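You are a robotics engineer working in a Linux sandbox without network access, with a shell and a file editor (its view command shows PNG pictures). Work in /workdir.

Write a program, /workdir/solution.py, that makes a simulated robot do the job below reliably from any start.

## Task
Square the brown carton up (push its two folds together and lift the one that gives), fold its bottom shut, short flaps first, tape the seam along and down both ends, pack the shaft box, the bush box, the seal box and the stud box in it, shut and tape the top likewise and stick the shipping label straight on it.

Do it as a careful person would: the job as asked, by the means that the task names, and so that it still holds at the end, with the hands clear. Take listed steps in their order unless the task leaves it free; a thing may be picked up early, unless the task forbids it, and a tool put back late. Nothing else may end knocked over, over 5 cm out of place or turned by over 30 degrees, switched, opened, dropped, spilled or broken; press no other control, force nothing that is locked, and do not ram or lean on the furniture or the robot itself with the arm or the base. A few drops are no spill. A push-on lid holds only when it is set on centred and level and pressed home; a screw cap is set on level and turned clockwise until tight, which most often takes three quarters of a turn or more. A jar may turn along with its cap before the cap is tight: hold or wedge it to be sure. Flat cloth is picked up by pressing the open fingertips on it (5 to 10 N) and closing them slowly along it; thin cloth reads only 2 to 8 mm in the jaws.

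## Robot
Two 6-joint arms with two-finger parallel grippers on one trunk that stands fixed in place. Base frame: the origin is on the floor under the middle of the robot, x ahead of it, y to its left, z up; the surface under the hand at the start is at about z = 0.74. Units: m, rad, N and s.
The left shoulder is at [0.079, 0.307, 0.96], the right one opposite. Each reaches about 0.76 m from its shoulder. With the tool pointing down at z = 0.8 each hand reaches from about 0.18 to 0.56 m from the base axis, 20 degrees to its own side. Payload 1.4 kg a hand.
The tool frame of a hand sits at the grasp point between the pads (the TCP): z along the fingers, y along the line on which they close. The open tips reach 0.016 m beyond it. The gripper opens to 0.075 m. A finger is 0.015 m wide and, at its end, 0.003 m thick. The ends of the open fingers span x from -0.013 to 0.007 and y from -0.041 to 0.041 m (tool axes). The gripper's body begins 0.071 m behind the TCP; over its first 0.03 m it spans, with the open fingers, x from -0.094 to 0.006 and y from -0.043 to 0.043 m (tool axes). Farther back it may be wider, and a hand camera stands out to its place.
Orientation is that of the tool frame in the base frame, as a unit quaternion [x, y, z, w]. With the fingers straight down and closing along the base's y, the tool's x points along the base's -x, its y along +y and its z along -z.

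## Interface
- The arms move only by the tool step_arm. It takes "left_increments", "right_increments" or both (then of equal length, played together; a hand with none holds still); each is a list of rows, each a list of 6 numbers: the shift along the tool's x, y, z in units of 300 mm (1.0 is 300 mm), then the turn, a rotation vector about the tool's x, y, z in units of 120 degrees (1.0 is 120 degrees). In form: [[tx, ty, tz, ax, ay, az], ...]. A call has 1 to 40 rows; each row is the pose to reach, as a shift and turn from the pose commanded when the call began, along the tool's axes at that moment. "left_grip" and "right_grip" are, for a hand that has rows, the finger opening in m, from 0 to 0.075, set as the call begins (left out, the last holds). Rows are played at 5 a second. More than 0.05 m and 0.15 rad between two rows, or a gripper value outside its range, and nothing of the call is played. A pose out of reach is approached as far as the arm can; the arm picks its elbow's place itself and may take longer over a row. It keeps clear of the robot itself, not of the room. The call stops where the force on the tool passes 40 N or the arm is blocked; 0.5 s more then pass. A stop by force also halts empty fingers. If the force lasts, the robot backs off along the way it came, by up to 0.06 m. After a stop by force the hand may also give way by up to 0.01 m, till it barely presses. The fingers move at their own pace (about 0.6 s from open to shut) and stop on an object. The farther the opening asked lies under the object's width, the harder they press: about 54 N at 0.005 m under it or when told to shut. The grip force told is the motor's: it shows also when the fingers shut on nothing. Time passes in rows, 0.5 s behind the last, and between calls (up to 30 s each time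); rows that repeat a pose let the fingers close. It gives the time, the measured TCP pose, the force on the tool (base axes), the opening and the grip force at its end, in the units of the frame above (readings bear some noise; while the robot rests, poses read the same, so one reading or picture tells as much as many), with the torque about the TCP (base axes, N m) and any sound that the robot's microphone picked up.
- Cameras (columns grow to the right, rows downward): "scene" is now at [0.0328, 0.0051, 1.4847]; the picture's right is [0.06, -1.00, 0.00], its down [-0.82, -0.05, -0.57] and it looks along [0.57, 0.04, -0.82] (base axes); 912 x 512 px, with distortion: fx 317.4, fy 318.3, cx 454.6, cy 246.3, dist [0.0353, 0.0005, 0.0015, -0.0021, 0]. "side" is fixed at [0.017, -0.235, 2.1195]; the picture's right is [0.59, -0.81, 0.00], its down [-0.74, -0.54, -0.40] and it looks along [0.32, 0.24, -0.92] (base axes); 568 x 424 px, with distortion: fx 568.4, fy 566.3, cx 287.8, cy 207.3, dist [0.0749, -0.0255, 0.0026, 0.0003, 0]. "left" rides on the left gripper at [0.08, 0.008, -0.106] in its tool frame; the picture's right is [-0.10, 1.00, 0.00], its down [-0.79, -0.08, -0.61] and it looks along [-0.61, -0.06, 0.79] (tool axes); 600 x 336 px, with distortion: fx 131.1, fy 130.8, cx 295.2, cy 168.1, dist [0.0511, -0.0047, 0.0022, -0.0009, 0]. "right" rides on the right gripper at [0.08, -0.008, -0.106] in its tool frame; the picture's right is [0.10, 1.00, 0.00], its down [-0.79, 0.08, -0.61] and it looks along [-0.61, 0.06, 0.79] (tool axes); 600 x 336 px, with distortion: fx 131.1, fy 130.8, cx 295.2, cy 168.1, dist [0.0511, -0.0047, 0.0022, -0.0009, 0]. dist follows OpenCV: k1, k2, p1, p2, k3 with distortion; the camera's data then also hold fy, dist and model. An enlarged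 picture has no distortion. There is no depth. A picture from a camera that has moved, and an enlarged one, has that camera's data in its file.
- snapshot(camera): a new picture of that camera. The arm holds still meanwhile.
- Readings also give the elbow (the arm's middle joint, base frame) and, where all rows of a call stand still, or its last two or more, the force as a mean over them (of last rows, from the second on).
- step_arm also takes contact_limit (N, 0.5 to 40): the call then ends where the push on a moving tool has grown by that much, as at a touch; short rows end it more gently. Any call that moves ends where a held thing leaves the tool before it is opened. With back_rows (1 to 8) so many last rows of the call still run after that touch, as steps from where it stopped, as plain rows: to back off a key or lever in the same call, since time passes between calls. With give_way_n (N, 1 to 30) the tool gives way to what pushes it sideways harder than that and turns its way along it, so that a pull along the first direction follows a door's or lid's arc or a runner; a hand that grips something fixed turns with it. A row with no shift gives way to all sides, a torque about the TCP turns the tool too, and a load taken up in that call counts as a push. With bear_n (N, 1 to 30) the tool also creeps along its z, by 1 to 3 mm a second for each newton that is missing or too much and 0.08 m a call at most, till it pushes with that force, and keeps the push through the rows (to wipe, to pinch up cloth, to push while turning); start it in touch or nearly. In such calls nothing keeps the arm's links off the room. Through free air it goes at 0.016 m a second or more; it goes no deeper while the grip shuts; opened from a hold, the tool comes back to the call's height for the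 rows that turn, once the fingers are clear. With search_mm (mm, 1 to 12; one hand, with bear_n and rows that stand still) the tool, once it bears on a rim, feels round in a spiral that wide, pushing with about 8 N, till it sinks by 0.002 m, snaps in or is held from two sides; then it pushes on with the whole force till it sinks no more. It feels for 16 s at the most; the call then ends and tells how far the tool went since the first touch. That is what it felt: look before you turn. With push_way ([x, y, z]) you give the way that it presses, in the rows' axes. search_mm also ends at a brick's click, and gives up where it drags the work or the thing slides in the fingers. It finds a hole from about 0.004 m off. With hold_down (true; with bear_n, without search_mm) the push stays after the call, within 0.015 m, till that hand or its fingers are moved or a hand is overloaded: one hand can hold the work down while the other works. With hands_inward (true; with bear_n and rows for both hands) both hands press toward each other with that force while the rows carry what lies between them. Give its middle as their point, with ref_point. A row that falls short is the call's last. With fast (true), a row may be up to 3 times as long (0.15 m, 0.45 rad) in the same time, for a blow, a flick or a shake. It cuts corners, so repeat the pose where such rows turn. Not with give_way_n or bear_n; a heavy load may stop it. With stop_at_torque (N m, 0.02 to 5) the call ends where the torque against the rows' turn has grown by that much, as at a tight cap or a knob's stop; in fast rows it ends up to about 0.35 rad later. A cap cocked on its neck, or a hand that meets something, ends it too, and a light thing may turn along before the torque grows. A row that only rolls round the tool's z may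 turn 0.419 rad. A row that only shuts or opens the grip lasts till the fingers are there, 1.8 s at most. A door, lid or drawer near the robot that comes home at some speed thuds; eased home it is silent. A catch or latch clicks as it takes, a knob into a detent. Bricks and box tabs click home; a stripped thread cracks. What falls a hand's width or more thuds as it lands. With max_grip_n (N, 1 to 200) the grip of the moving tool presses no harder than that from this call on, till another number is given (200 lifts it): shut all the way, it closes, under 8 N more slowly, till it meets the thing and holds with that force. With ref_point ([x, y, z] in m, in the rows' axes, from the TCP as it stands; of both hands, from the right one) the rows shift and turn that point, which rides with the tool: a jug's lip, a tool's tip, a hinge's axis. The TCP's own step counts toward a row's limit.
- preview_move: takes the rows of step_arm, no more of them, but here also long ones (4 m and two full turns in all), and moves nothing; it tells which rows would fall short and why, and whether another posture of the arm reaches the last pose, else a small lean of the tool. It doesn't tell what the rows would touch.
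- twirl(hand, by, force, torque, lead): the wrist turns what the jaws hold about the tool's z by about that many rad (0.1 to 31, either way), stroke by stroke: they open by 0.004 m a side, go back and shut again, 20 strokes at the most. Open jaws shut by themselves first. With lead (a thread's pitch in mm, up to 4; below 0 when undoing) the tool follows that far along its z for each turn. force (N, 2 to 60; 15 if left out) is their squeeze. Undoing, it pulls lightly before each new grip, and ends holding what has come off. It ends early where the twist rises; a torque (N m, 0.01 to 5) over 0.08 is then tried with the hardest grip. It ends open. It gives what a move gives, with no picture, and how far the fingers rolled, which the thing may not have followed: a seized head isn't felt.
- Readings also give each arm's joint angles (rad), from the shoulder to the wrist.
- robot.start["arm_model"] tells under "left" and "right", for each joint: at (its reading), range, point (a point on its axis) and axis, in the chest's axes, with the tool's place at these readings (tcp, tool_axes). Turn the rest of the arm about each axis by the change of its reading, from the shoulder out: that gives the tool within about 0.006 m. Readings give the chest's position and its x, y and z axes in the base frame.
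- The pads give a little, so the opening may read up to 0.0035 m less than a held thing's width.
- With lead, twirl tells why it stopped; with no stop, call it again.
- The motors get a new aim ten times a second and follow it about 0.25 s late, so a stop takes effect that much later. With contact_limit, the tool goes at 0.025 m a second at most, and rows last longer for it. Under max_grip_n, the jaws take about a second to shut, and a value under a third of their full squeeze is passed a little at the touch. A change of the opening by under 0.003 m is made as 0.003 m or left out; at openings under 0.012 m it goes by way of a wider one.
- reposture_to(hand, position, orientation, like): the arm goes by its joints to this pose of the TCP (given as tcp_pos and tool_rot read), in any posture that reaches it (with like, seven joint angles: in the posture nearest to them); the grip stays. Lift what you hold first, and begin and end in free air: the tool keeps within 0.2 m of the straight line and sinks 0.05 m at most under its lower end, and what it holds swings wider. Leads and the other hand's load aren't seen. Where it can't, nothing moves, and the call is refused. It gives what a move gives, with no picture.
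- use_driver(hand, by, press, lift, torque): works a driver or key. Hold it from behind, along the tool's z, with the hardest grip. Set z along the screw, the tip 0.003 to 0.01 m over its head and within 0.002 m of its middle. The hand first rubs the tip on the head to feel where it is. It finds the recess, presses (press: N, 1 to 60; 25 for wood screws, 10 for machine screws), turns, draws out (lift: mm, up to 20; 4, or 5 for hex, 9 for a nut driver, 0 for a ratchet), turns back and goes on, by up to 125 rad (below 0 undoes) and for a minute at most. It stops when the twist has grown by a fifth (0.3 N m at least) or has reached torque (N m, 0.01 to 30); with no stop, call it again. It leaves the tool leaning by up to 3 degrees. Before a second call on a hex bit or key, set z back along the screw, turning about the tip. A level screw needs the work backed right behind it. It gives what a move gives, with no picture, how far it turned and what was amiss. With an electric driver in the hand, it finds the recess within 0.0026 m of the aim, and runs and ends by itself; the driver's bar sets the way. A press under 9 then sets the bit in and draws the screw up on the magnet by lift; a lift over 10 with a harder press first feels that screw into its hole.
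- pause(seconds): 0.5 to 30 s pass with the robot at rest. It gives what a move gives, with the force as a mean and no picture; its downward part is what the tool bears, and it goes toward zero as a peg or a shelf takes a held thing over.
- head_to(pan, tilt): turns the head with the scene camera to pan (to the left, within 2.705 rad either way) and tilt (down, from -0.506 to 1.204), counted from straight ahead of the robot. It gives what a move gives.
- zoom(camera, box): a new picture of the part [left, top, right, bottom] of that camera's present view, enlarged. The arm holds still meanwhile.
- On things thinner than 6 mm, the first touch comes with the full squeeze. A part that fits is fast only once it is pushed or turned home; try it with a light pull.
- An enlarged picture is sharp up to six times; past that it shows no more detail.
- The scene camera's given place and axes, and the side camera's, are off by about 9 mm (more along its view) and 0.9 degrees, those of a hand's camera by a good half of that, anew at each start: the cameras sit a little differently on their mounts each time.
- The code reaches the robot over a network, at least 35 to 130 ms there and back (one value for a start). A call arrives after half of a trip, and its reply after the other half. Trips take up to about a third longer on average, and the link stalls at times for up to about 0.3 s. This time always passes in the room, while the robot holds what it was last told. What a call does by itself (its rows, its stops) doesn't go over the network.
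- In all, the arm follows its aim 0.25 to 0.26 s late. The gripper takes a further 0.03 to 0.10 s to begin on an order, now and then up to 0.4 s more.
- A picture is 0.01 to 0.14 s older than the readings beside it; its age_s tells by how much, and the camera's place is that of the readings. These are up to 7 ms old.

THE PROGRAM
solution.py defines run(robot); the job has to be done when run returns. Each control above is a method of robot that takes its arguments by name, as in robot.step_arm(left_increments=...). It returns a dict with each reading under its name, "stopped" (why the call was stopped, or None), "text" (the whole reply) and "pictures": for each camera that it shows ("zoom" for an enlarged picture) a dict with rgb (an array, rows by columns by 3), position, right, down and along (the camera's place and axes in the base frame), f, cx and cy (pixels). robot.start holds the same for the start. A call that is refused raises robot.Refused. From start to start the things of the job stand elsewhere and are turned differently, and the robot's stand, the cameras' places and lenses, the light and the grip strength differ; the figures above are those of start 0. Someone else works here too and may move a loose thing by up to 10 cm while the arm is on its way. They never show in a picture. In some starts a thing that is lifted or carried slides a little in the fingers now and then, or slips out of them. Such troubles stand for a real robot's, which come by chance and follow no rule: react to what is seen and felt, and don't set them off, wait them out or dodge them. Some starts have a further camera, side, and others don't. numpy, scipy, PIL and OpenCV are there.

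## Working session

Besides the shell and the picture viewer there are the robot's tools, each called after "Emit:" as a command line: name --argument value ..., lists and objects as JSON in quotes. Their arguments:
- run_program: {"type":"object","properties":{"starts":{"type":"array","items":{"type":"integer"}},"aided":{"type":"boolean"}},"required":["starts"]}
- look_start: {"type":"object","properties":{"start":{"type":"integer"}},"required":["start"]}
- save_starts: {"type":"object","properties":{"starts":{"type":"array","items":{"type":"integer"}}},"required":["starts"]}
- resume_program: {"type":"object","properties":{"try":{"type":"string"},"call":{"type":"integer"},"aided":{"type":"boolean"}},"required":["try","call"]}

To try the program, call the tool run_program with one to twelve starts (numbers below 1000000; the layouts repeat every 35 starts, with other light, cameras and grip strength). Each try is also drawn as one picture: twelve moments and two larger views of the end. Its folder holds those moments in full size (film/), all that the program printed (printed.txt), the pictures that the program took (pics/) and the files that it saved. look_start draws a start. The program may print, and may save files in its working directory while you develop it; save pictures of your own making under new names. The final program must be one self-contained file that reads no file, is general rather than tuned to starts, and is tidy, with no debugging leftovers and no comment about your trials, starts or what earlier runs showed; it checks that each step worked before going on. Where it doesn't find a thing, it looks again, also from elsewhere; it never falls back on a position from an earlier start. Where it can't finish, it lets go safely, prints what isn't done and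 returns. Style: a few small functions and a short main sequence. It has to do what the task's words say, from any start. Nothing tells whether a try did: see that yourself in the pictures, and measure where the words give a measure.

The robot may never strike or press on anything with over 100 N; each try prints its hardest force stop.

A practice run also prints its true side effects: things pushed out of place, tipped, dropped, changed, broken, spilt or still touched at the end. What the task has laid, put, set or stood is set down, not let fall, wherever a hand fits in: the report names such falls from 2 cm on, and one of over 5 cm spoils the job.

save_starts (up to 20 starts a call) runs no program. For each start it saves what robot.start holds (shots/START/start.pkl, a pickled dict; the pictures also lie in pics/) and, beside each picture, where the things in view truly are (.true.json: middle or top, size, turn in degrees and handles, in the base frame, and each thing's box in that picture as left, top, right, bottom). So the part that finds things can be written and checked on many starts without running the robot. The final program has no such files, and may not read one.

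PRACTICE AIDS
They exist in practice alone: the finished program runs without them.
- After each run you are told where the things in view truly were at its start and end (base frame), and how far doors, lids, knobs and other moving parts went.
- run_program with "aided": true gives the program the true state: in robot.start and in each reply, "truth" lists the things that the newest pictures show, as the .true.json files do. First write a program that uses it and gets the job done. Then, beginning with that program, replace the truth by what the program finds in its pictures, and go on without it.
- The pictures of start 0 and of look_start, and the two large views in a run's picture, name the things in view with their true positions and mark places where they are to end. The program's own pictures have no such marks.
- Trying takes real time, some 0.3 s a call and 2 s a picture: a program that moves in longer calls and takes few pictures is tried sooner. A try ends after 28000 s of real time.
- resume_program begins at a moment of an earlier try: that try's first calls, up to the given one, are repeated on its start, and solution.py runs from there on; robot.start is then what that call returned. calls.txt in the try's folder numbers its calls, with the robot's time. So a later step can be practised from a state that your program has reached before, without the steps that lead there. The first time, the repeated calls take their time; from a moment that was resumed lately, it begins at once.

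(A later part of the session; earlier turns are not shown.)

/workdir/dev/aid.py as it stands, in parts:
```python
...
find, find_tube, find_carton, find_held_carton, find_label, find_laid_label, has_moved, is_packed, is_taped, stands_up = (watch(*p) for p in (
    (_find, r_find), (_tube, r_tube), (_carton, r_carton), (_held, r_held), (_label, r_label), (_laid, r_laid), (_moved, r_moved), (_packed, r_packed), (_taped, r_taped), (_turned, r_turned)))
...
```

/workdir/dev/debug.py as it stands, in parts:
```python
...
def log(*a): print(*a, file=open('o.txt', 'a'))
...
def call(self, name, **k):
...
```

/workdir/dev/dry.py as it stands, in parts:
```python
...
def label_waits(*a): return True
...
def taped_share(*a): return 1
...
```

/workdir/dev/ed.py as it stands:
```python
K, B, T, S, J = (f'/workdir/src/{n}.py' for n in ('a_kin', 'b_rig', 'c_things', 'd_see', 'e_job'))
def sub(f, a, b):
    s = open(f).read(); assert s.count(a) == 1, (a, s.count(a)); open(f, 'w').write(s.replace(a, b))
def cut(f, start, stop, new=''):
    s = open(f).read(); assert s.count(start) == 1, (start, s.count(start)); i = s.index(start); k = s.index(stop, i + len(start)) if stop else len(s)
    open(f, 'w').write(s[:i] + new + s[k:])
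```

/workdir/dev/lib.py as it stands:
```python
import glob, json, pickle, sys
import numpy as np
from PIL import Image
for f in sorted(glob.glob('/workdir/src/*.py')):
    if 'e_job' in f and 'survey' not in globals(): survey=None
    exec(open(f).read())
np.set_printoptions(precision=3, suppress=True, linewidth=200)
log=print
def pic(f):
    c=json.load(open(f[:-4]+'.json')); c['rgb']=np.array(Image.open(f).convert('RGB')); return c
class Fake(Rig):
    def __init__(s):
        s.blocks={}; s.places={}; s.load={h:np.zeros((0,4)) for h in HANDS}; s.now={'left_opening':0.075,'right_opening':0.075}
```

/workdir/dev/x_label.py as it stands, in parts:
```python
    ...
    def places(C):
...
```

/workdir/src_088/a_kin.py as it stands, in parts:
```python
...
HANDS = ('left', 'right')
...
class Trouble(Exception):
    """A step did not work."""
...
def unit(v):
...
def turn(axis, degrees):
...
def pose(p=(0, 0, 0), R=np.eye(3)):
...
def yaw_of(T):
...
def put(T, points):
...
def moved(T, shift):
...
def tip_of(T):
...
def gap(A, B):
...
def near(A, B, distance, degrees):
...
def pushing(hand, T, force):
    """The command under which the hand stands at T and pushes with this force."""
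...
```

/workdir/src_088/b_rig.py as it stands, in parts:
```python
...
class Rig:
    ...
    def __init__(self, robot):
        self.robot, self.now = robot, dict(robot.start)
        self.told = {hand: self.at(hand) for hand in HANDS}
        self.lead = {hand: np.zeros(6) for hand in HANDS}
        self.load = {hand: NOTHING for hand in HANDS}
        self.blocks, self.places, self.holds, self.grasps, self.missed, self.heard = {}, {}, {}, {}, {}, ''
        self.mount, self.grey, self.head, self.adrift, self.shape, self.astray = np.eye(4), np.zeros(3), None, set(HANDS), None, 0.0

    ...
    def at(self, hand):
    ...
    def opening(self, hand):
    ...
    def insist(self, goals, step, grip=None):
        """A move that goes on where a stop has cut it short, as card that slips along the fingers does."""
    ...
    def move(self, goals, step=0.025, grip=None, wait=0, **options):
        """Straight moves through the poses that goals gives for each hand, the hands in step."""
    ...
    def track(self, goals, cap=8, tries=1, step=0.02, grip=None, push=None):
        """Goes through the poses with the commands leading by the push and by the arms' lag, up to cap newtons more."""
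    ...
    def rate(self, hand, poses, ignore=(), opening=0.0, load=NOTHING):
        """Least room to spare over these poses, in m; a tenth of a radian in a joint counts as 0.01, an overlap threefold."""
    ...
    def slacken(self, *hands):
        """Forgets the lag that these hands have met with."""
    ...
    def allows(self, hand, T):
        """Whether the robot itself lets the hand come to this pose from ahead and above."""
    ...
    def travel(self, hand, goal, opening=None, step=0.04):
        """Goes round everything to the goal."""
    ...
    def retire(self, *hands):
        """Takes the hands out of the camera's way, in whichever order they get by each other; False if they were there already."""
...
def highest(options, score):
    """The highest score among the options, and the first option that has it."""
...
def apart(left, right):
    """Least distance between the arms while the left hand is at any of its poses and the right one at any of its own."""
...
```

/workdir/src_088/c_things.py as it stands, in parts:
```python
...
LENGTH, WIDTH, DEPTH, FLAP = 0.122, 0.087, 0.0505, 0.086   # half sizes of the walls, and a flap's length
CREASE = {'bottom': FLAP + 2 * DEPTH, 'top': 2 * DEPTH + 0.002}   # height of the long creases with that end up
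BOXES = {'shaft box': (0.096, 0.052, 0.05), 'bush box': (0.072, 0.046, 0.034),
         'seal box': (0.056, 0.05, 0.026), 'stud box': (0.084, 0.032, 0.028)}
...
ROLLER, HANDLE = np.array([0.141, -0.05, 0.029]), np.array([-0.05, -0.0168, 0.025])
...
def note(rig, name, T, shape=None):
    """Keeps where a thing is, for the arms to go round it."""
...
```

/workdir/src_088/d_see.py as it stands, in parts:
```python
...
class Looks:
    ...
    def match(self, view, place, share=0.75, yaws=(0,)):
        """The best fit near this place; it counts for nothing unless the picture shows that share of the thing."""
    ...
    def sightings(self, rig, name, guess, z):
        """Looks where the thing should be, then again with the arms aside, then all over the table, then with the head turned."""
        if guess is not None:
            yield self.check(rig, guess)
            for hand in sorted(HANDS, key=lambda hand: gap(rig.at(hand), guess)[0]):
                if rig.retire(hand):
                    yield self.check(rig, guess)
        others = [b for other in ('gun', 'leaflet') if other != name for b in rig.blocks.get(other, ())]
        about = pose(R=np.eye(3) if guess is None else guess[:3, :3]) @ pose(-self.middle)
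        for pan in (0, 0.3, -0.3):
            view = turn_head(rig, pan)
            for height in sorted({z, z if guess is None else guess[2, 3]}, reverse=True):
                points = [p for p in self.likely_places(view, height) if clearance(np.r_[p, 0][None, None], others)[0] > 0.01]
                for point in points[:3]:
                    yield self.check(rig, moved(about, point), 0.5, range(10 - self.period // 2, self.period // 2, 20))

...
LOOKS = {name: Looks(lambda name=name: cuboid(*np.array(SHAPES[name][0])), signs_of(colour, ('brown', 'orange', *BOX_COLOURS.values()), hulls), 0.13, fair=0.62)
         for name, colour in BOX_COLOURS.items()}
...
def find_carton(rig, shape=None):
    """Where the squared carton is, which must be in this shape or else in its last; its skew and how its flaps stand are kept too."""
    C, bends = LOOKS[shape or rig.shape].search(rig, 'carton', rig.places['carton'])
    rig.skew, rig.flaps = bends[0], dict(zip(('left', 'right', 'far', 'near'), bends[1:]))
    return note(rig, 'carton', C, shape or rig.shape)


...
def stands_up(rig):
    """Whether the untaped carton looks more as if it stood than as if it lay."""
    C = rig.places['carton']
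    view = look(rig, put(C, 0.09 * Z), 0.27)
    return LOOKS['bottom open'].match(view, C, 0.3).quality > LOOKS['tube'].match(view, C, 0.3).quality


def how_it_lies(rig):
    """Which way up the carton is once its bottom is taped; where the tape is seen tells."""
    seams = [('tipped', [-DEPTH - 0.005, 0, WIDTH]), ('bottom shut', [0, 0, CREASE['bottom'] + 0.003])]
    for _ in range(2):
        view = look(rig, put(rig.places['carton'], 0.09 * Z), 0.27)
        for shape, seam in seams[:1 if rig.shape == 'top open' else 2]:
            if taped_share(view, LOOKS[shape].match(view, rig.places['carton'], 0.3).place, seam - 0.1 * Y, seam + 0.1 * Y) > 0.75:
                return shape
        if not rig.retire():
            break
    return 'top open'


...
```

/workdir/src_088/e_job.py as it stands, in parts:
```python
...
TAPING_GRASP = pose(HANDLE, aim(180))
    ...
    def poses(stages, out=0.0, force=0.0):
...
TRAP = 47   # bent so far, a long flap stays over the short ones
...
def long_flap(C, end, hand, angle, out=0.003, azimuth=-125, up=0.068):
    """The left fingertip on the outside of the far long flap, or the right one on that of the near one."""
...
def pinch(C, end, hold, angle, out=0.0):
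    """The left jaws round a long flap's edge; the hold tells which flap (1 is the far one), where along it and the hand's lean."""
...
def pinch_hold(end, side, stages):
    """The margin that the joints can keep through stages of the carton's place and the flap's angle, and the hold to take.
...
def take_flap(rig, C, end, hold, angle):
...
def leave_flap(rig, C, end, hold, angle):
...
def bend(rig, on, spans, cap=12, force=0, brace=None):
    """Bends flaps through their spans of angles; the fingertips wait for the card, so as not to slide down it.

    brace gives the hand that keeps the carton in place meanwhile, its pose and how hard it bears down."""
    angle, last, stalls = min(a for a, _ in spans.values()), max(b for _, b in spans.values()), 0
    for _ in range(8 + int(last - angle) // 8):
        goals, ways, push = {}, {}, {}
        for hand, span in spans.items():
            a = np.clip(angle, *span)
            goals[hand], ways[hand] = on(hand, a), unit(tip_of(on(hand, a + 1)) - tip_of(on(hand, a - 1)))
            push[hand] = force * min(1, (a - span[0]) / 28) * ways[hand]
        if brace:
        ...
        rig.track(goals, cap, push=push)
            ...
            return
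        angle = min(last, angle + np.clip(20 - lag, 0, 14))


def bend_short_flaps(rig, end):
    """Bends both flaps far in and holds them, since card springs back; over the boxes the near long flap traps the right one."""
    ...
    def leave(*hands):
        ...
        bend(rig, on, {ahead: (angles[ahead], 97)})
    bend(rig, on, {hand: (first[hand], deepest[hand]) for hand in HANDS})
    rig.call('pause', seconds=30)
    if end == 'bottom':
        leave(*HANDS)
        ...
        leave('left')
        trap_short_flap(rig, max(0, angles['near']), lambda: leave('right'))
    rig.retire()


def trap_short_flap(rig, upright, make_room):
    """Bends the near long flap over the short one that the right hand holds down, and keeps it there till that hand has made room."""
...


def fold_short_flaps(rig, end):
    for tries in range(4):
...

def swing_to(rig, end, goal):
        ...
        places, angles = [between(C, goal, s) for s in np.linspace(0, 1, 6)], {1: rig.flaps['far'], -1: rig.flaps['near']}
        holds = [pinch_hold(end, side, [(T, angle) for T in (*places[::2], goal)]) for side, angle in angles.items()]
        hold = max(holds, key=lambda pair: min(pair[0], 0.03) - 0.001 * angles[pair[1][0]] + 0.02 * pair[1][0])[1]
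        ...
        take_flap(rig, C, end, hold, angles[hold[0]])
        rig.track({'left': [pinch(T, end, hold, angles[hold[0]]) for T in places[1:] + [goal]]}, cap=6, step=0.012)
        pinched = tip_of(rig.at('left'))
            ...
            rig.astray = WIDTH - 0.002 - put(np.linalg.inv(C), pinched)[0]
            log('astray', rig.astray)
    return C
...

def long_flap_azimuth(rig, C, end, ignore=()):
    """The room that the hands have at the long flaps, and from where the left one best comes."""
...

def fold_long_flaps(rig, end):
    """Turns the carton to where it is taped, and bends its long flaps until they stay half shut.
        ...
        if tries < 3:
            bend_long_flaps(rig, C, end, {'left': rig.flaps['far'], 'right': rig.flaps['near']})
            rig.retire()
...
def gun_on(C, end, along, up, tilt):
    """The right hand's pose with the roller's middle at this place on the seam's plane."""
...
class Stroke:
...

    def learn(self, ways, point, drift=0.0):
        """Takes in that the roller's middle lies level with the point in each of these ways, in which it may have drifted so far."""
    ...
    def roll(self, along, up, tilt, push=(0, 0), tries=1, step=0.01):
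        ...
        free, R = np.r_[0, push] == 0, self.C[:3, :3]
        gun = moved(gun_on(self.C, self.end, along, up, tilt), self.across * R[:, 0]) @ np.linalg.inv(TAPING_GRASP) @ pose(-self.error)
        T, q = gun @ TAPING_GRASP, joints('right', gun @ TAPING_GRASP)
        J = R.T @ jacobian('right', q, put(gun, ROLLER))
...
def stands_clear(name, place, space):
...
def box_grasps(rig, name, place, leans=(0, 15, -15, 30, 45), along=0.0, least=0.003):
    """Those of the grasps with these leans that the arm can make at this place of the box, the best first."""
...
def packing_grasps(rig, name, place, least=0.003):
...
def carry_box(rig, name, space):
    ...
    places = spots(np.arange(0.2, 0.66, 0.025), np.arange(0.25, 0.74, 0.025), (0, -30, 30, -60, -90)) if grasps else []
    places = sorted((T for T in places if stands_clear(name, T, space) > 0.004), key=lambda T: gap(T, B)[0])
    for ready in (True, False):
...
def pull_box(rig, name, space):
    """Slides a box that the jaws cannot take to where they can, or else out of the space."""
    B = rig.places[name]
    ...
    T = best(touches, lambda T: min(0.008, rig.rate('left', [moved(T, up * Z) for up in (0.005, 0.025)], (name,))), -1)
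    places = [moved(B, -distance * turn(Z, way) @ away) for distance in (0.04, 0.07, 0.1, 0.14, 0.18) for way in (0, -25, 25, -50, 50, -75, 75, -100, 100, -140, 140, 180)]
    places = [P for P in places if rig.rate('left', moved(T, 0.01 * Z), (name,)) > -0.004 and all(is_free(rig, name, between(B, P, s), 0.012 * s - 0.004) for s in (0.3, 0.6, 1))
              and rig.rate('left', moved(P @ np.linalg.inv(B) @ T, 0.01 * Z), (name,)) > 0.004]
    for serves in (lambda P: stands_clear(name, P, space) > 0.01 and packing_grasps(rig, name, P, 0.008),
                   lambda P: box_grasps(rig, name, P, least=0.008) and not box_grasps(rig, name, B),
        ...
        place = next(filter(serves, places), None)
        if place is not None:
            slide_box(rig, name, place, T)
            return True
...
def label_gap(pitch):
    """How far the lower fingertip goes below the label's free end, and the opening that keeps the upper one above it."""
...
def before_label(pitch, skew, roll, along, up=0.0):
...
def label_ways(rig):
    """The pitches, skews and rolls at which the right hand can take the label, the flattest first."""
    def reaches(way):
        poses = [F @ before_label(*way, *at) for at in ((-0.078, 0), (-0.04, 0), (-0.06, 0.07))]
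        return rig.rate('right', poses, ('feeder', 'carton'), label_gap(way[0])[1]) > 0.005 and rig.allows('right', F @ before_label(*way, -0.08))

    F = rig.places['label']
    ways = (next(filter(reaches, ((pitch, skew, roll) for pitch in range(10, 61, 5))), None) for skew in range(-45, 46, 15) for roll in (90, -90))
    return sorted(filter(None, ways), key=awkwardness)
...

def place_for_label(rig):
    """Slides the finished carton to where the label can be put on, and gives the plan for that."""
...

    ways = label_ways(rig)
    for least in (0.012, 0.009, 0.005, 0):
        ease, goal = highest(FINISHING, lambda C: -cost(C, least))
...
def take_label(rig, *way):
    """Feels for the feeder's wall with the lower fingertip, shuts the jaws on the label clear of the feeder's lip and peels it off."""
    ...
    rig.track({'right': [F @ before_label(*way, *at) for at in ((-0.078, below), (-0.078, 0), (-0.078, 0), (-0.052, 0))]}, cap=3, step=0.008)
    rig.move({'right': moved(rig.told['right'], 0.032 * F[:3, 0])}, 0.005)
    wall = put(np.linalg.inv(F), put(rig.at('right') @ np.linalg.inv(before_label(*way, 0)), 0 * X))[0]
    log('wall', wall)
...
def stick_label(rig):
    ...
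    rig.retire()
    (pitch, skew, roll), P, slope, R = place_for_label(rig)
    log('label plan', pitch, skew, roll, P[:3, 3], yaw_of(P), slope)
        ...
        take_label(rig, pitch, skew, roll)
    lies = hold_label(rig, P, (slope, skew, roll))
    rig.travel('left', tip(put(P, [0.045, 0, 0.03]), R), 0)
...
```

View /workdir/v/a.png

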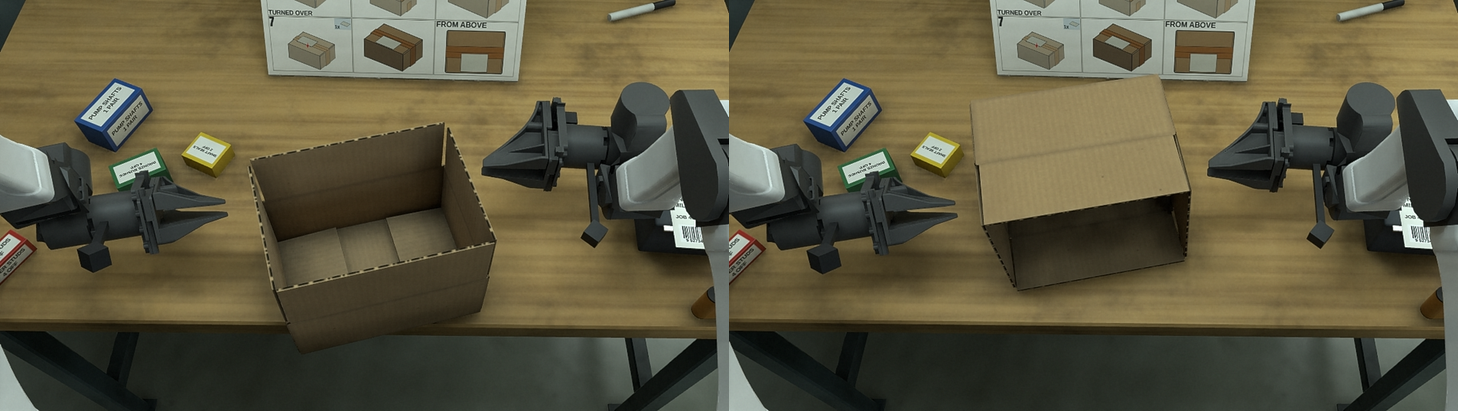

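```bash
cd /workdir && cat > /tmp/e1.py <<'E'
exec(open('/workdir/dev/ed.py').read())
# --- seeing
sub(S, '''    seams = [('tipped', [-DEPTH - 0.005, 0, WIDTH]), ('bottom shut', [0, 0, CREASE['bottom'] + 0.003])]
''', '''    seams = [('tipped', [-DEPTH - 0.005, 0, WIDTH], Z), ('bottom shut', [0, 0, CREASE['bottom'] + 0.003], X)]
''')
sub(S, '''        for shape, seam in seams[:1 if rig.shape == 'top open' else 2]:
            if taped_share(view, LOOKS[shape].match(view, rig.places['carton'], 0.3).place, seam - 0.1 * Y, seam + 0.1 * Y) > 0.75:
                return shape
''', '''        for shape, seam, across in seams[:1 if rig.shape == 'top open' else 2]:
            C = LOOKS[shape].match(view, rig.places['carton'], 0.3).place
            on, *beside = (taped_share(view, C, line - 0.1 * Y, line + 0.1 * Y) for line in seam + np.outer((0, -0.055, 0.055), across))
            log('seam shares', shape, on, beside)
            if on > 0.75 and max(beside) < 0.6:
                return shape
''')
sub(S, "is taped; where the tape is seen tells.", "is taped; where a stripe of tape is seen tells.")
sub(S, "moved(about, point), 0.5, range(", "moved(about, point), 0.35 if pan else 0.5, range(")
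sub(S, '''    rig.skew, rig.flaps = bends[0], dict(zip(('left', 'right', 'far', 'near'), bends[1:]))
''', '''    flaps = ('left', 'right', 'far', 'near')
    if not -50 < yaw_of(C) < 130:
        C, flaps = C @ pose(R=turn(Z, 180)), ('right', 'left', 'near', 'far')
    rig.skew, rig.flaps = bends[0], dict(zip(flaps, bends[1:]))
''')
sub(B, "self.blocks, self.places, self.holds, self.grasps, self.missed, self.heard = {}, {}, {}, {}, {}, ''",
       "self.blocks, self.places, self.holds, self.grasps, self.missed, self.tried, self.heard = {}, {}, {}, {}, {}, [], ''")
# --- flaps
sub(J, '''    """Bends flaps through their spans of angles; the fingertips wait for the card, so as not to slide down it.
''', '''    """Bends flaps through their spans of angles and tells how far it got; the fingertips wait for the card, so as not to slide down it.
''')
sub(J, '''            return
        angle = min(last, angle + np.clip(20 - lag, 0, 14))
''', '''            break
        angle = min(last, angle + np.clip(20 - lag, 0, 14))
    return angle
''')
sub(J, '''    bend(rig, on, {hand: (first[hand], deepest[hand]) for hand in HANDS})
    rig.call('pause', seconds=30)
''', '''    if bend(rig, on, {hand: (first[hand], deepest[hand]) for hand in HANDS}) < 55:
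        rig.insist({hand: on(hand, 20, 0.06) for hand in HANDS}, 0.02)
        return clear_long_flap(rig, end)
    rig.call('pause', seconds=30)
''')
sub(J, '''        trap_short_flap(rig, max(0, angles['near']), lambda: leave('right'))
''', '''        turn_long_flap(rig, find_held_carton(rig, 'top folded'), end, -1, (max(0, angles['near']), TRAP, 28), lambda: leave('right'))
''')
cut(J, 'def trap_short_flap', 'def fold_short_flaps', '''def turn_long_flap(rig, C, end, side, angles, meanwhile=lambda: None):
    """Takes a long flap by its edge at the first angle, keeps it at the second for a while and lets it go at the third."""
    start, turned, rest = angles
    hold = pinch_hold(end, side, [(C, start), (C, turned)])[1]
    take_flap(rig, C, end, hold, start)
    rig.track({'left': [pinch(C, end, hold, a) for a in (*np.linspace(start, turned, 5)[1:], turned)]}, cap=4, step=0.01)
    rig.call('pause', seconds=10)
    meanwhile()
    rig.track({'left': [pinch(C, end, hold, a) for a in np.linspace(turned, rest, 3)[1:]]}, cap=4, step=0.01)
    leave_flap(rig, C, end, hold, rest)


def clear_long_flap(rig, end):
    """Bends outward the long flap that leans in most, since the short ones catch on its edges."""
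    rig.retire()
    C = find_carton(rig)
    angle, side = max((rig.flaps['far'], 1), (rig.flaps['near'], -1))
    turn_long_flap(rig, C, end, side, (angle, -34 if end == 'top' else -15, -6))
    rig.retire()


''')
sub(J, '''    C = rig.places['carton']
    for tries in range(3):
        if near(C, goal, 0.015''', '''    C, missed = rig.places['carton'], 0
    for tries in range(3):
        if near(C, goal, 0.015''')
sub(J, '''(*places[::2], goal)]) for side, angle in angles.items()]''', '''(*places[::2], goal)]) for side, angle in angles.items() if side != missed]''')
cut(J, "        rig.track({'left': [pinch(T, end, hold, angles[hold[0]]) for T in places[1:] + [goal]]}", "            log('astray'", '''        missed = hold[0] * (rig.opening('left') < 0.001)
        path = [C] if missed else places[1:] + [goal]
        rig.track({'left': [pinch(T, end, hold, angles[hold[0]]) for T in path]}, cap=6, step=0.012)
        pinched = tip_of(rig.at('left'))
        leave_flap(rig, path[-1], end, hold, angles[hold[0]])
        note(rig, 'carton', path[-1], rig.shape)
        C = find_carton(rig)
        if hold[0] == 1 and angles[1] < 12 and not missed:
            rig.astray = WIDTH - 0.002 - put(np.linalg.inv(C), pinched)[0]
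''')
cut(J, 'def long_flap_azimuth', 'def fold_long_flaps', '''# Over the boxes the short flaps may stand a little proud, and only the near long flap, which lies over them, can press them down.
BENDERS = {'bottom': ('left', 'right'), 'top': ('right', 'left')}


def long_flap_azimuth(rig, C, end, ignore=()):
    """The room that the hands have at the long flaps, and from where the left one best comes."""
    first, second = BENDERS[end]

    def room(azimuth):
        ways = {hand: [long_flap(C, end, hand, *at, azimuth=azimuth) for at in ((0, 0.035), (35, 0.05), (52,), (88,))] for hand in HANDS}
        brace = [long_flap(C, end, second, a, 0, azimuth, 0.04) for a in (0, 28)]
        phases = ({first: ways[first], second: brace}, {first: ways[first][-1:], second: ways[second]})
        return min(0.012, apart(**phases[0]) - 0.005, apart(**phases[1]), *(rig.rate(hand, ways[hand], ('carton', *ignore)) for hand in HANDS)) - 1e-5 * azimuth

    return highest((-155, -145, -135, -125, -115), room)


def bend_long_flaps(rig, C, end, angles, again):
    """Bends one long flap down after the other, and the other hand keeps the carton from sliding away.

    When this is done again, that hand bears down harder and farther from the flap's edge."""
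    def on(hand, angle, out=0.003, up=None):
        return long_flap(C, end, hand, angle, out, azimuth, up or 0.068 + again * (-0.00015 * angle if hand == first else 0.007 - 0.00008 * angle))

    azimuth, (first, second), down = long_flap_azimuth(rig, C, end)[1], BENDERS[end], 15 if again else 11
    for hand in HANDS[::-1]:
        rig.travel(hand, on(hand, angles[hand], 0.035), 0.04 * (hand == 'right'))
    rig.track({second: on(second, angles[second], 0.015, 0.04)}, cap=3)
    brace = second, on(second, angles[second], 0, 0.04), 0
    for hand in (first, second):
        rig.slacken(hand)
        rig.track({hand: on(hand, angles[hand], 0.015)}, cap=3)
        bend(rig, on, {hand: (angles[hand] - 5, 88)}, 7, 4.5, brace)
        brace = hand, on(hand, 88), down
        rig.slacken(hand)
        rig.move({hand: pushing(hand, on(hand, 88), -down * Z)}, 0.012)
    rig.call('pause', seconds=4)
    rig.move({hand: [on(hand, a) for a in (75, 62, 50)] + [on(hand, 35, 0.05)] for hand in HANDS}, 0.02)


''')
sub(J, "{'left': rig.flaps['far'], 'right': rig.flaps['near']})", "{'left': rig.flaps['far'], 'right': rig.flaps['near']}, tries > 0)")
# --- taping
sub(J, '''        gun = moved(gun_on(self.C, self.end, along, up, tilt), self.across * R[:, 0]) @ np.linalg.inv(TAPING_GRASP) @ pose(-self.error)
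''', '''        gun = moved(gun_on(self.C, self.end, along, up, tilt), self.across * R[:, 0]) @ np.linalg.inv(TAPING_GRASP) @ self.amends()
''')
sub(J, '''    def learn(self, ways, point, drift=0.0):''', '''    def amends(self):
        """The move that undoes the error; a large one across means that the gun has turned in the jaws, so the hand turns back."""
        excess = self.error[2] - np.clip(self.error[2], -0.02, 0.02)
        return pose(ROLLER, turn(Y, np.clip(np.degrees(excess / (ROLLER - HANDLE)[0]), -10, 10))) @ pose(-ROLLER - self.error)

    def learn(self, ways, point, drift=0.0):''')
# --- boxes
sub(J, "if stands_clear(name, T, space) > 0.004), key", "if stands_clear(name, T, space) > 0.004 and gap(T, B)[0] > 0.022), key")
cut(J, "    for serves in (lambda P: stands_clear(name, P, space) > 0.01 and", "        if place is not None:\n            slide_box", '''    steady = [P for P in places if 0.7 * BOXES[name][2] * abs(unit(P[:3, 3] - B[:3, 3]) @ B[:3, 1]) < BOXES[name][1] / 2 - 0.005]
    ready, within_reach, aside = (lambda P: stands_clear(name, P, space) > 0.01 and packing_grasps(rig, name, P, 0.008),
                                  lambda P: box_grasps(rig, name, P, least=0.008) and not box_grasps(rig, name, B),
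                                  lambda P: stands_clear(name, P, space) > 0.015 > stands_clear(name, B, space))
    for serves, among in ((ready, steady), (within_reach, steady), (ready, places), (within_reach, places), (aside, steady + places)):
        place = next(filter(serves, among), None)
''')
sub(J, '''"""Slides a box that the jaws cannot take to where they can, or else out of the space."""''', '''"""Slides a box that the jaws cannot take to where they can, or else out of the space; if possible lengthwise, lest it roll over."""''')
sub(J, "for way in (0, -25, 25, -50, 50, -75, 75, -100, 100, -140, 140, 180)]", "for way in (0, -25, 25, -50, 50, -70, 70, -90, 90, -110, 110, -140, 140, 180)]")
# --- label
sub(J, '''at which the right hand can take the label, the flattest first."""''', '''at which the right hand can take the label and has not tried to, the flattest first."""''')
sub(J, '''        return rig.rate('right', poses, ('feeder', 'carton'), label_gap(way[0])[1]) > 0.005 and rig.allows('right', F @ before_label(*way, -0.08))

    F = rig.places['label']
''', '''        return (way not in rig.tried and rig.rate('right', poses, ('feeder', 'carton'), label_gap(way[0])[1]) > 0.005
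                and rig.allows('right', moved(poses[0], [-0.011, 0.009, 0])))

    F = find_label(rig)
''')
sub(J, "def place_for_label(rig):", "def place_for_label(rig, ways):")
sub(J, "    ways = label_ways(rig)\n    for least in", "    for least in")
sub(J, '''    rig.move({'right': moved(rig.told['right'], 0.032 * F[:3, 0])}, 0.005)
''', '''    if 'right' in rig.adrift and gap(rig.at('right'), F @ before_label(*way, -0.052))[0] > 0.015:
        raise Trouble('the hand could not come up to the label')
    rig.move({'right': moved(rig.told['right'], 0.032 * F[:3, 0])}, 0.005)
''')
cut(J, "    (pitch, skew, roll), P, slope, R = place_for_label(rig)", "    lies = hold_label", '''    waits = not rig.tried or label_waits(rig)
    (pitch, skew, roll), P, slope, R = place_for_label(rig, label_ways(rig) if waits else rig.tried[-1:])
    log('label plan', pitch, skew, roll, P[:3, 3], yaw_of(P), slope)
    rig.retire()
    if waits:
        rig.tried.append((pitch, skew, roll))
        take_label(rig, pitch, skew, roll)
''')
E
python3 /tmp/e1.py && sed -n 60,140p dev/dry.py; cat dev/debug.py; cat dev/aid.py | sed -n 1,200p | grep -n "truth\|^def " | head -70
```

```text
    who = inspect.stack(0)[2]; end = who.frame.f_locals['end']; a = find_flaps(rig, None, end)
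    a.update(dict(far=50, near=50) if 'long' in who.function else dict(left=90, right=90, near=27 * (end == 'top'))); rig.bent[end] = a
def turn_report(*a): pass
def tape_shot(*a): pass
def flaps(*a): pass
def truth(*a): pass
Rig.anchor = lambda s, h: s.adrift.discard(h)
Rig.allows = lambda *a: True
def span(rig): rig.sp = getattr(rig, 'sp', 0.1) - 0.002; return rig.sp
def roller_report(*a): return ''
def find_label(rig): return rig.places['label']
def find_held_label(rig, P): return P
def wrap_fn(name, before=None, after=None):
    f = globals()[name]
    def wrapped(rig, *a, **k):
        if before: before(rig, *a)
        r = f(rig, *a, **k)
        if after: after(rig, *a)
        return r
    globals()[name] = wrapped
def _p(rig, hand, name, grasp, width, *a): rig.robot.width = width; rig.robot.target = name; rig.robot.count[name] = rig.robot.count.get(name, 0) + 1
wrap_fn('pick', _p, lambda rig, *a: setattr(rig.robot, 'width', 0))
wrap_fn('tape_right_end', lambda rig, *a: setattr(Rig, 'heard', property(lambda s: 'rip snap', lambda s, v: None)))
def _d(rig, start, goal, *a):
    rig.robot.count['drag'] = rig.robot.count.get('drag', 0) + 1; rig.places['carton'] = jitter(goal, 0.015, 3)
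wrap_fn('drag', None, _d)
wrap_fn('turn_over', None, lambda rig, *a: rig.places.update(carton=jitter(rig.places['carton'], 0.008, 3)))
wrap_fn('bend', None, _bent)
Stroke.touch = lambda s, *a: s.roll(*a)
wrap_fn('crack_open', None, lambda rig, *a: setattr(rig, 'shear', 45))
wrap_fn('lift_fold', None, lambda rig, C, angles: setattr(rig, 'shear', min(90, angles[-1])))
wrap_fn('fold_short_flaps', None, lambda rig, *a: rig.places.update(carton=jitter(rig.places['carton'], 0.015, 3)))
if 'slide_box' in globals():
    def _s(rig, name, place, *a): os.environ.get('V') and print(' slide', name, show(rig.places[name]), show(place)); rig.robot.count['slide'] = rig.robot.count.get('slide', 0) + 1; note(rig, name, jitter(place, 0.01, 8))
    wrap_fn('slide_box', lambda rig, name, *a: setattr(rig.robot, 'target', name), _s)
wrap_fn('swing_poses_', None) if 0 else 0
wrap_fn('swing_to', lambda rig, *a: rig.robot.count.update(swing=rig.robot.count.get('swing', 0) + 1))
wrap_fn('take_label', lambda rig, *a: setattr(rig.robot, 'target', 'feeder'))
def setup(s):
    start = pickle.load(open(f'/workdir/shots/{s}/start.pkl', 'rb')); robot = Robot(start); rig = robot.rig = Rig(robot); robot.target = None; robot.count = {}
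    t = {k.replace('brown carton ', ''): v for k, v in LAY[s].items()}
    fs = glob.glob(f'/workdir/runs/064_start{s}/data.pk')
    if fs: T, d = pickle.load(open(fs[0], 'rb')); t.update({k.replace('brown carton ', ''): v for k, v in T.items()})
    near, right, left, foot, a, b = TABLES2[s]
    if s not in (0, 1, 2, 3, 4, 5, 7, 8, 10, 12, 13, 14, 19, 21, 23, 24, 25, 26, 34): right = left - 1.29; a, b = TABLES[s][4:] if s in TABLES else (-0.22, 0.22)
    if s == 18: foot, a, b = 0.656, -0.146, 0.274
    rig.table = block(pose(), [near, right, -2], [near + 0.7, left, 0]); rig.blocks['table'] = [block(pose(), [near - 0.02, right, 0.6], [1.2, left, TABLE])]
    rig.blocks['leaflet'] = [block(pose([foot - 0.005, 0, TABLE], turn(Y, 12)), [0, a - 0.01, 0], [0.12, b + 0.01, 0.29])]
    lb = t['shipping label']; rig.places['label'] = flat(*lb['centre'][:2], lb['yaw'] + 90, 0.815); note(rig, 'feeder', flat(*lb['centre'][:2], lb['yaw'] + 90) @ pose([0.026, 0, 0]))
    f = true_tube(t); note_tube(rig, flat(*f['c'][:2], np.degrees(np.arctan2(-f['l'][0], f['l'][1]))) @ pose([0, 0.087, 0]), 0)
    rig.places['gun home'] = note(rig, 'gun', true_pose(t['red tape gun']) if 'red tape gun' in t else flat(lb['centre'][0] + 0.05, lb['centre'][1] + 0.17, 0))
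    for b in BOXES: note(rig, b, true_pose(t[b]))
    rig.retire(); rig.shear = 0
    return rig
TABLES, TABLES2 = (pickle.load(open(f'/workdir/dev/tables{k}.pk', 'rb')) for k in ('', '2'))
import os
log = lambda *a: (a[0] == 'no way' or a[0] == 'left in the way' and a[1] or a[0] == 'label plan' and print(*a[:4], a[-1], end=' | ')) and print(*a)
if os.environ.get('NOLEAD'): STIFFNESS = STIFFNESS * 1000
if __name__ == '__main__':
    NOISE = float(sys.argv[1]); last = int(sys.argv[2])
    for s in map(int, sys.argv[3:]) if sys.argv[3:] else range(35):
        RNG = np.random.default_rng(s); t0 = time.process_time(); rig = setup(s); err = ''
        for i, (name, step) in list(enumerate(STEPS))[1:last + 1]:
            rig.robot.target = None
            try: step(rig)
            except Trouble as e: err = f'FAIL {i} {e} @' + '<'.join(f.name for f in traceback.extract_tb(e.__traceback__)[::-1][:4] if f.name != 'wrapped'); break
        R = rig.robot
        print(s, f't {R.t:.0f} cpu {time.process_time() - t0:.0f}', {k[:4]: v for k, v in R.count.items()}, *(show(rig.places[k]) for k in ('squaring', 'station', 'bench', 'bottom taping') if k in rig.places), err,
              '; '.join(f'{k[0]} {v:.3f} {k[1]}' for k, v in R.worst.items()), flush=True)


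# ---- development only
import pickle, time, traceback
from PIL import Image
np.set_printoptions(precision=3, suppress=True, linewidth=200)
T0, CAP = time.time(), 6500
def log(*a): print(*a, file=open('o.txt', 'a'))
def shot(rig, name, camera='scene'):
    Image.fromarray(rig.call('snapshot', camera=camera)['pictures'][camera]['rgb']).save(name + '.png')
_call = Rig.call
def call(self, name, **k):
    if time.time() - T0 > CAP and 'truth' in self.robot.start: raise SystemExit
    self.n = getattr(self, 'n', 0) + 1; r = _call(self, name, **k)
    for camera, picture in (r.get('pictures') or {}).items():
        self.picture = picture
        if camera == 'left': self.left_picture = picture
    short = [v for a, v in r.items() if 'out of reach' in a]
    if r.get('stopped') or short: log('  STOP', self.n, str(r['stopped'])[:100], [x[:100] for x in short])
    return r
Rig.call = call
def keep_case(rig, name, picture, extra=None):
    with open('cases.pk', 'ab') as f: pickle.dump((name, rig.n, picture, dict(getattr(rig, 'seen', {})), {h: (rig.at(h), rig.opening(h)) for h in HANDS}, extra, (rig.mount, rig.grey)), f)
def keep_match(looks, view, values, quality, shown):
    name = next(k for k, v in LOOKS.items() if v is looks); keep_case(RIG, 'fit ' + name, RIG.picture, (values, quality, shown)); return f'{name} @{RIG.n}'
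def keep_plate(*a): return ''
for _name in ('truth', 'flaps', 'true_shear', 'turn_report', 'roller_report'): globals().setdefault(_name, lambda *a: '')
def run(robot):
    try: run_(robot)
    except SystemExit: log('TIME CAP')
def run_(robot):
    global STEPS, RIG
    RIG = rig = Rig(robot); states = {}
    if 'choose' in globals(): STEPS = choose(rig) or STEPS
    if FROM:
        states = {k: v for k, v in pickle.load(open(f'/workdir/runs/{FROM}/steps.pk', 'rb')).items() if k <= FIRST}
        state = pickle.loads(states[FIRST]); state['now'].update(rig.now); rig.__dict__.update(state)
    def keep(i):
        states[i] = pickle.dumps({**{k: v for k, v in rig.__dict__.items() if k not in ('robot', 'picture', 'left_picture')}, 'now': {k: v for k, v in rig.now.items() if k not in ('pictures', 'text')}})
        pickle.dump(states, open('steps.pk', 'wb'))
    for i, (name, step) in list(enumerate(STEPS))[FIRST:LAST + 1]:
        keep(i); log(f'== {i} {name}: call {getattr(rig, "n", 0)} t {rig.now["time"]:.0f} cpu {time.process_time():.0f} real {time.time() - T0:.0f}')
        try: attempt(rig, step)
        except Exception:
            log(traceback.format_exc()[-900:]); shot(rig, f'fail{i}')
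            try: let_go(rig)
            except Exception: log(traceback.format_exc()[-400:]); return
            if i < 9 or time.time() - T0 > 5000 or 'truth' not in robot.start: return
    keep(i + 1); log(f'== {i + 1} end: call {rig.n} t {rig.now["time"]:.0f} real {time.time() - T0:.0f}')
    if 'extra' in globals(): extra(rig)
IDS = {0: (0.715, 0.474), 1: (0.628, 0.256), 2: (0.681, 0.296), 3: (0.618, 0.419), 4: (0.514, 0.372), 5: (0.657, 0.217), 6: (0.479, 0.432), 7: (0.678, 0.203), 8: (0.653, 0.43), 9: (0.573, 0.331), 10: (0.731, 0.395), 11: (0.6, 0.187), 12: (0.474, 0.52), 13: (0.656, 0.513), 14: (0.576, 0.382), 15: (0.595, 0.473), 16: (0.575, 0.201), 17: (0.651, 0.368), 18: (0.563, 0.183), 19: (0.605, 0.214), 20: (0.662, 0.332), 21: (0.704, 0.321), 22: (0.412, 0.265), 23: (0.738, 0.358), 24: (0.559, 0.278), 25: (0.53, 0.38), 26: (0.72, 0.479), 27: (0.393, 0.534), 28: (0.616, 0.397), 29: (0.576, 0.41), 30: (0.654, 0.459), 31: (0.648, 0.315), 32: (0.541, 0.229), 33: (0.555, 0.318), 34: (0.573, 0.582)}
def layout(rig):
    c = truth(rig)['shaft box']['centre'][:2]; return min(IDS, key=lambda s: np.hypot(*np.subtract(IDS[s], c)))
4:def truth(rig, snap=True, at=None, radius=0.2):
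6:    t = {x['name'].replace('brown carton ', ''): x for x in rig.now.get('truth', [])}
12:def _keeping(self, name, **k):
13:    truth(self); r = _plain(self, name, **k); truth(self); return r
15:def true_tube(t):
25:def true_pose(x): return flat(*x['centre'][:2], x['yaw'], x['foot_top_z'][0])
26:def flaps(t): return ' '.join(f"{''.join(w[0] for w in k.split())}={x['now']:.0f}" for k, x in sorted(t.items()) if 'now' in x and abs(x['now']) > 2)
27:def true_flaps(rig, C, end):
34:def true_carton(rig, lying=False):
37:def true_shear(rig):
38:    f = true_tube(truth(rig)); return round(f['s'], 1) if f else -1
39:def off(A, B, period=180): return np.round(np.r_[1000 * (A - B)[:3, 3], wrap(yaw_of(A) - yaw_of(B), period)], 1)
40:def bad(e, mm, deg): return np.linalg.norm(e[:3]) > mm or abs(e[3]) > deg
41:def show(T): return f'({T[0, 3]:.3f} {T[1, 3]:.3f} {yaw_of(T):.0f})'
43:def guarded(f):
48:def watch(real, report):
52:def r_find(rig, T, name):
55:def r_tube(rig, r):
58:def r_carton(rig, T, shape=None):
66:def r_held(rig, T, shape):
69:def true_label(rig, z): x = rig.seen['shipping label']; return flat(*x['centre'][:2], x['yaw'] + 90, z), x
70:def r_label(rig, T):
73:def r_laid(rig, T, P):
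76:def r_moved(rig, r, hand, name):
79:def r_packed(rig, r, C, name):
84:def r_taped(rig, r, end): keep_case(rig, 'taped', rig.picture, rig.places['carton']); log('is_taped', r, true_flaps(rig, rig.places['carton'], end))
85:def r_turned(rig, r): f = true_carton(rig)[1]; log('stands_up', r, f['a'], round(f['s']))
89:def true_gun(rig):
91:    x = truth(rig).get('red tape gun')
96:def find_roller(rig, guess, least):
100:def turn_report(rig, stage):
101:    f = true_tube(truth(rig)); C, p, a = stage
103:def roller_report(rig, C, end):
104:    g = true_gun(rig); t = truth(rig, False); f = true_tube(t)
108:def case(rig, name, point, radius):
115:def _trace(self, name, **k):
123:    t = {x['name'].replace('brown carton ', ''): x for x in r.get('truth', [])}; f = true_tube(t) or true_tube(self.seen)
132:        keep = self.now.get('truth'); case(self, 'snap', point, 0.2); self.snapped = self.n
```

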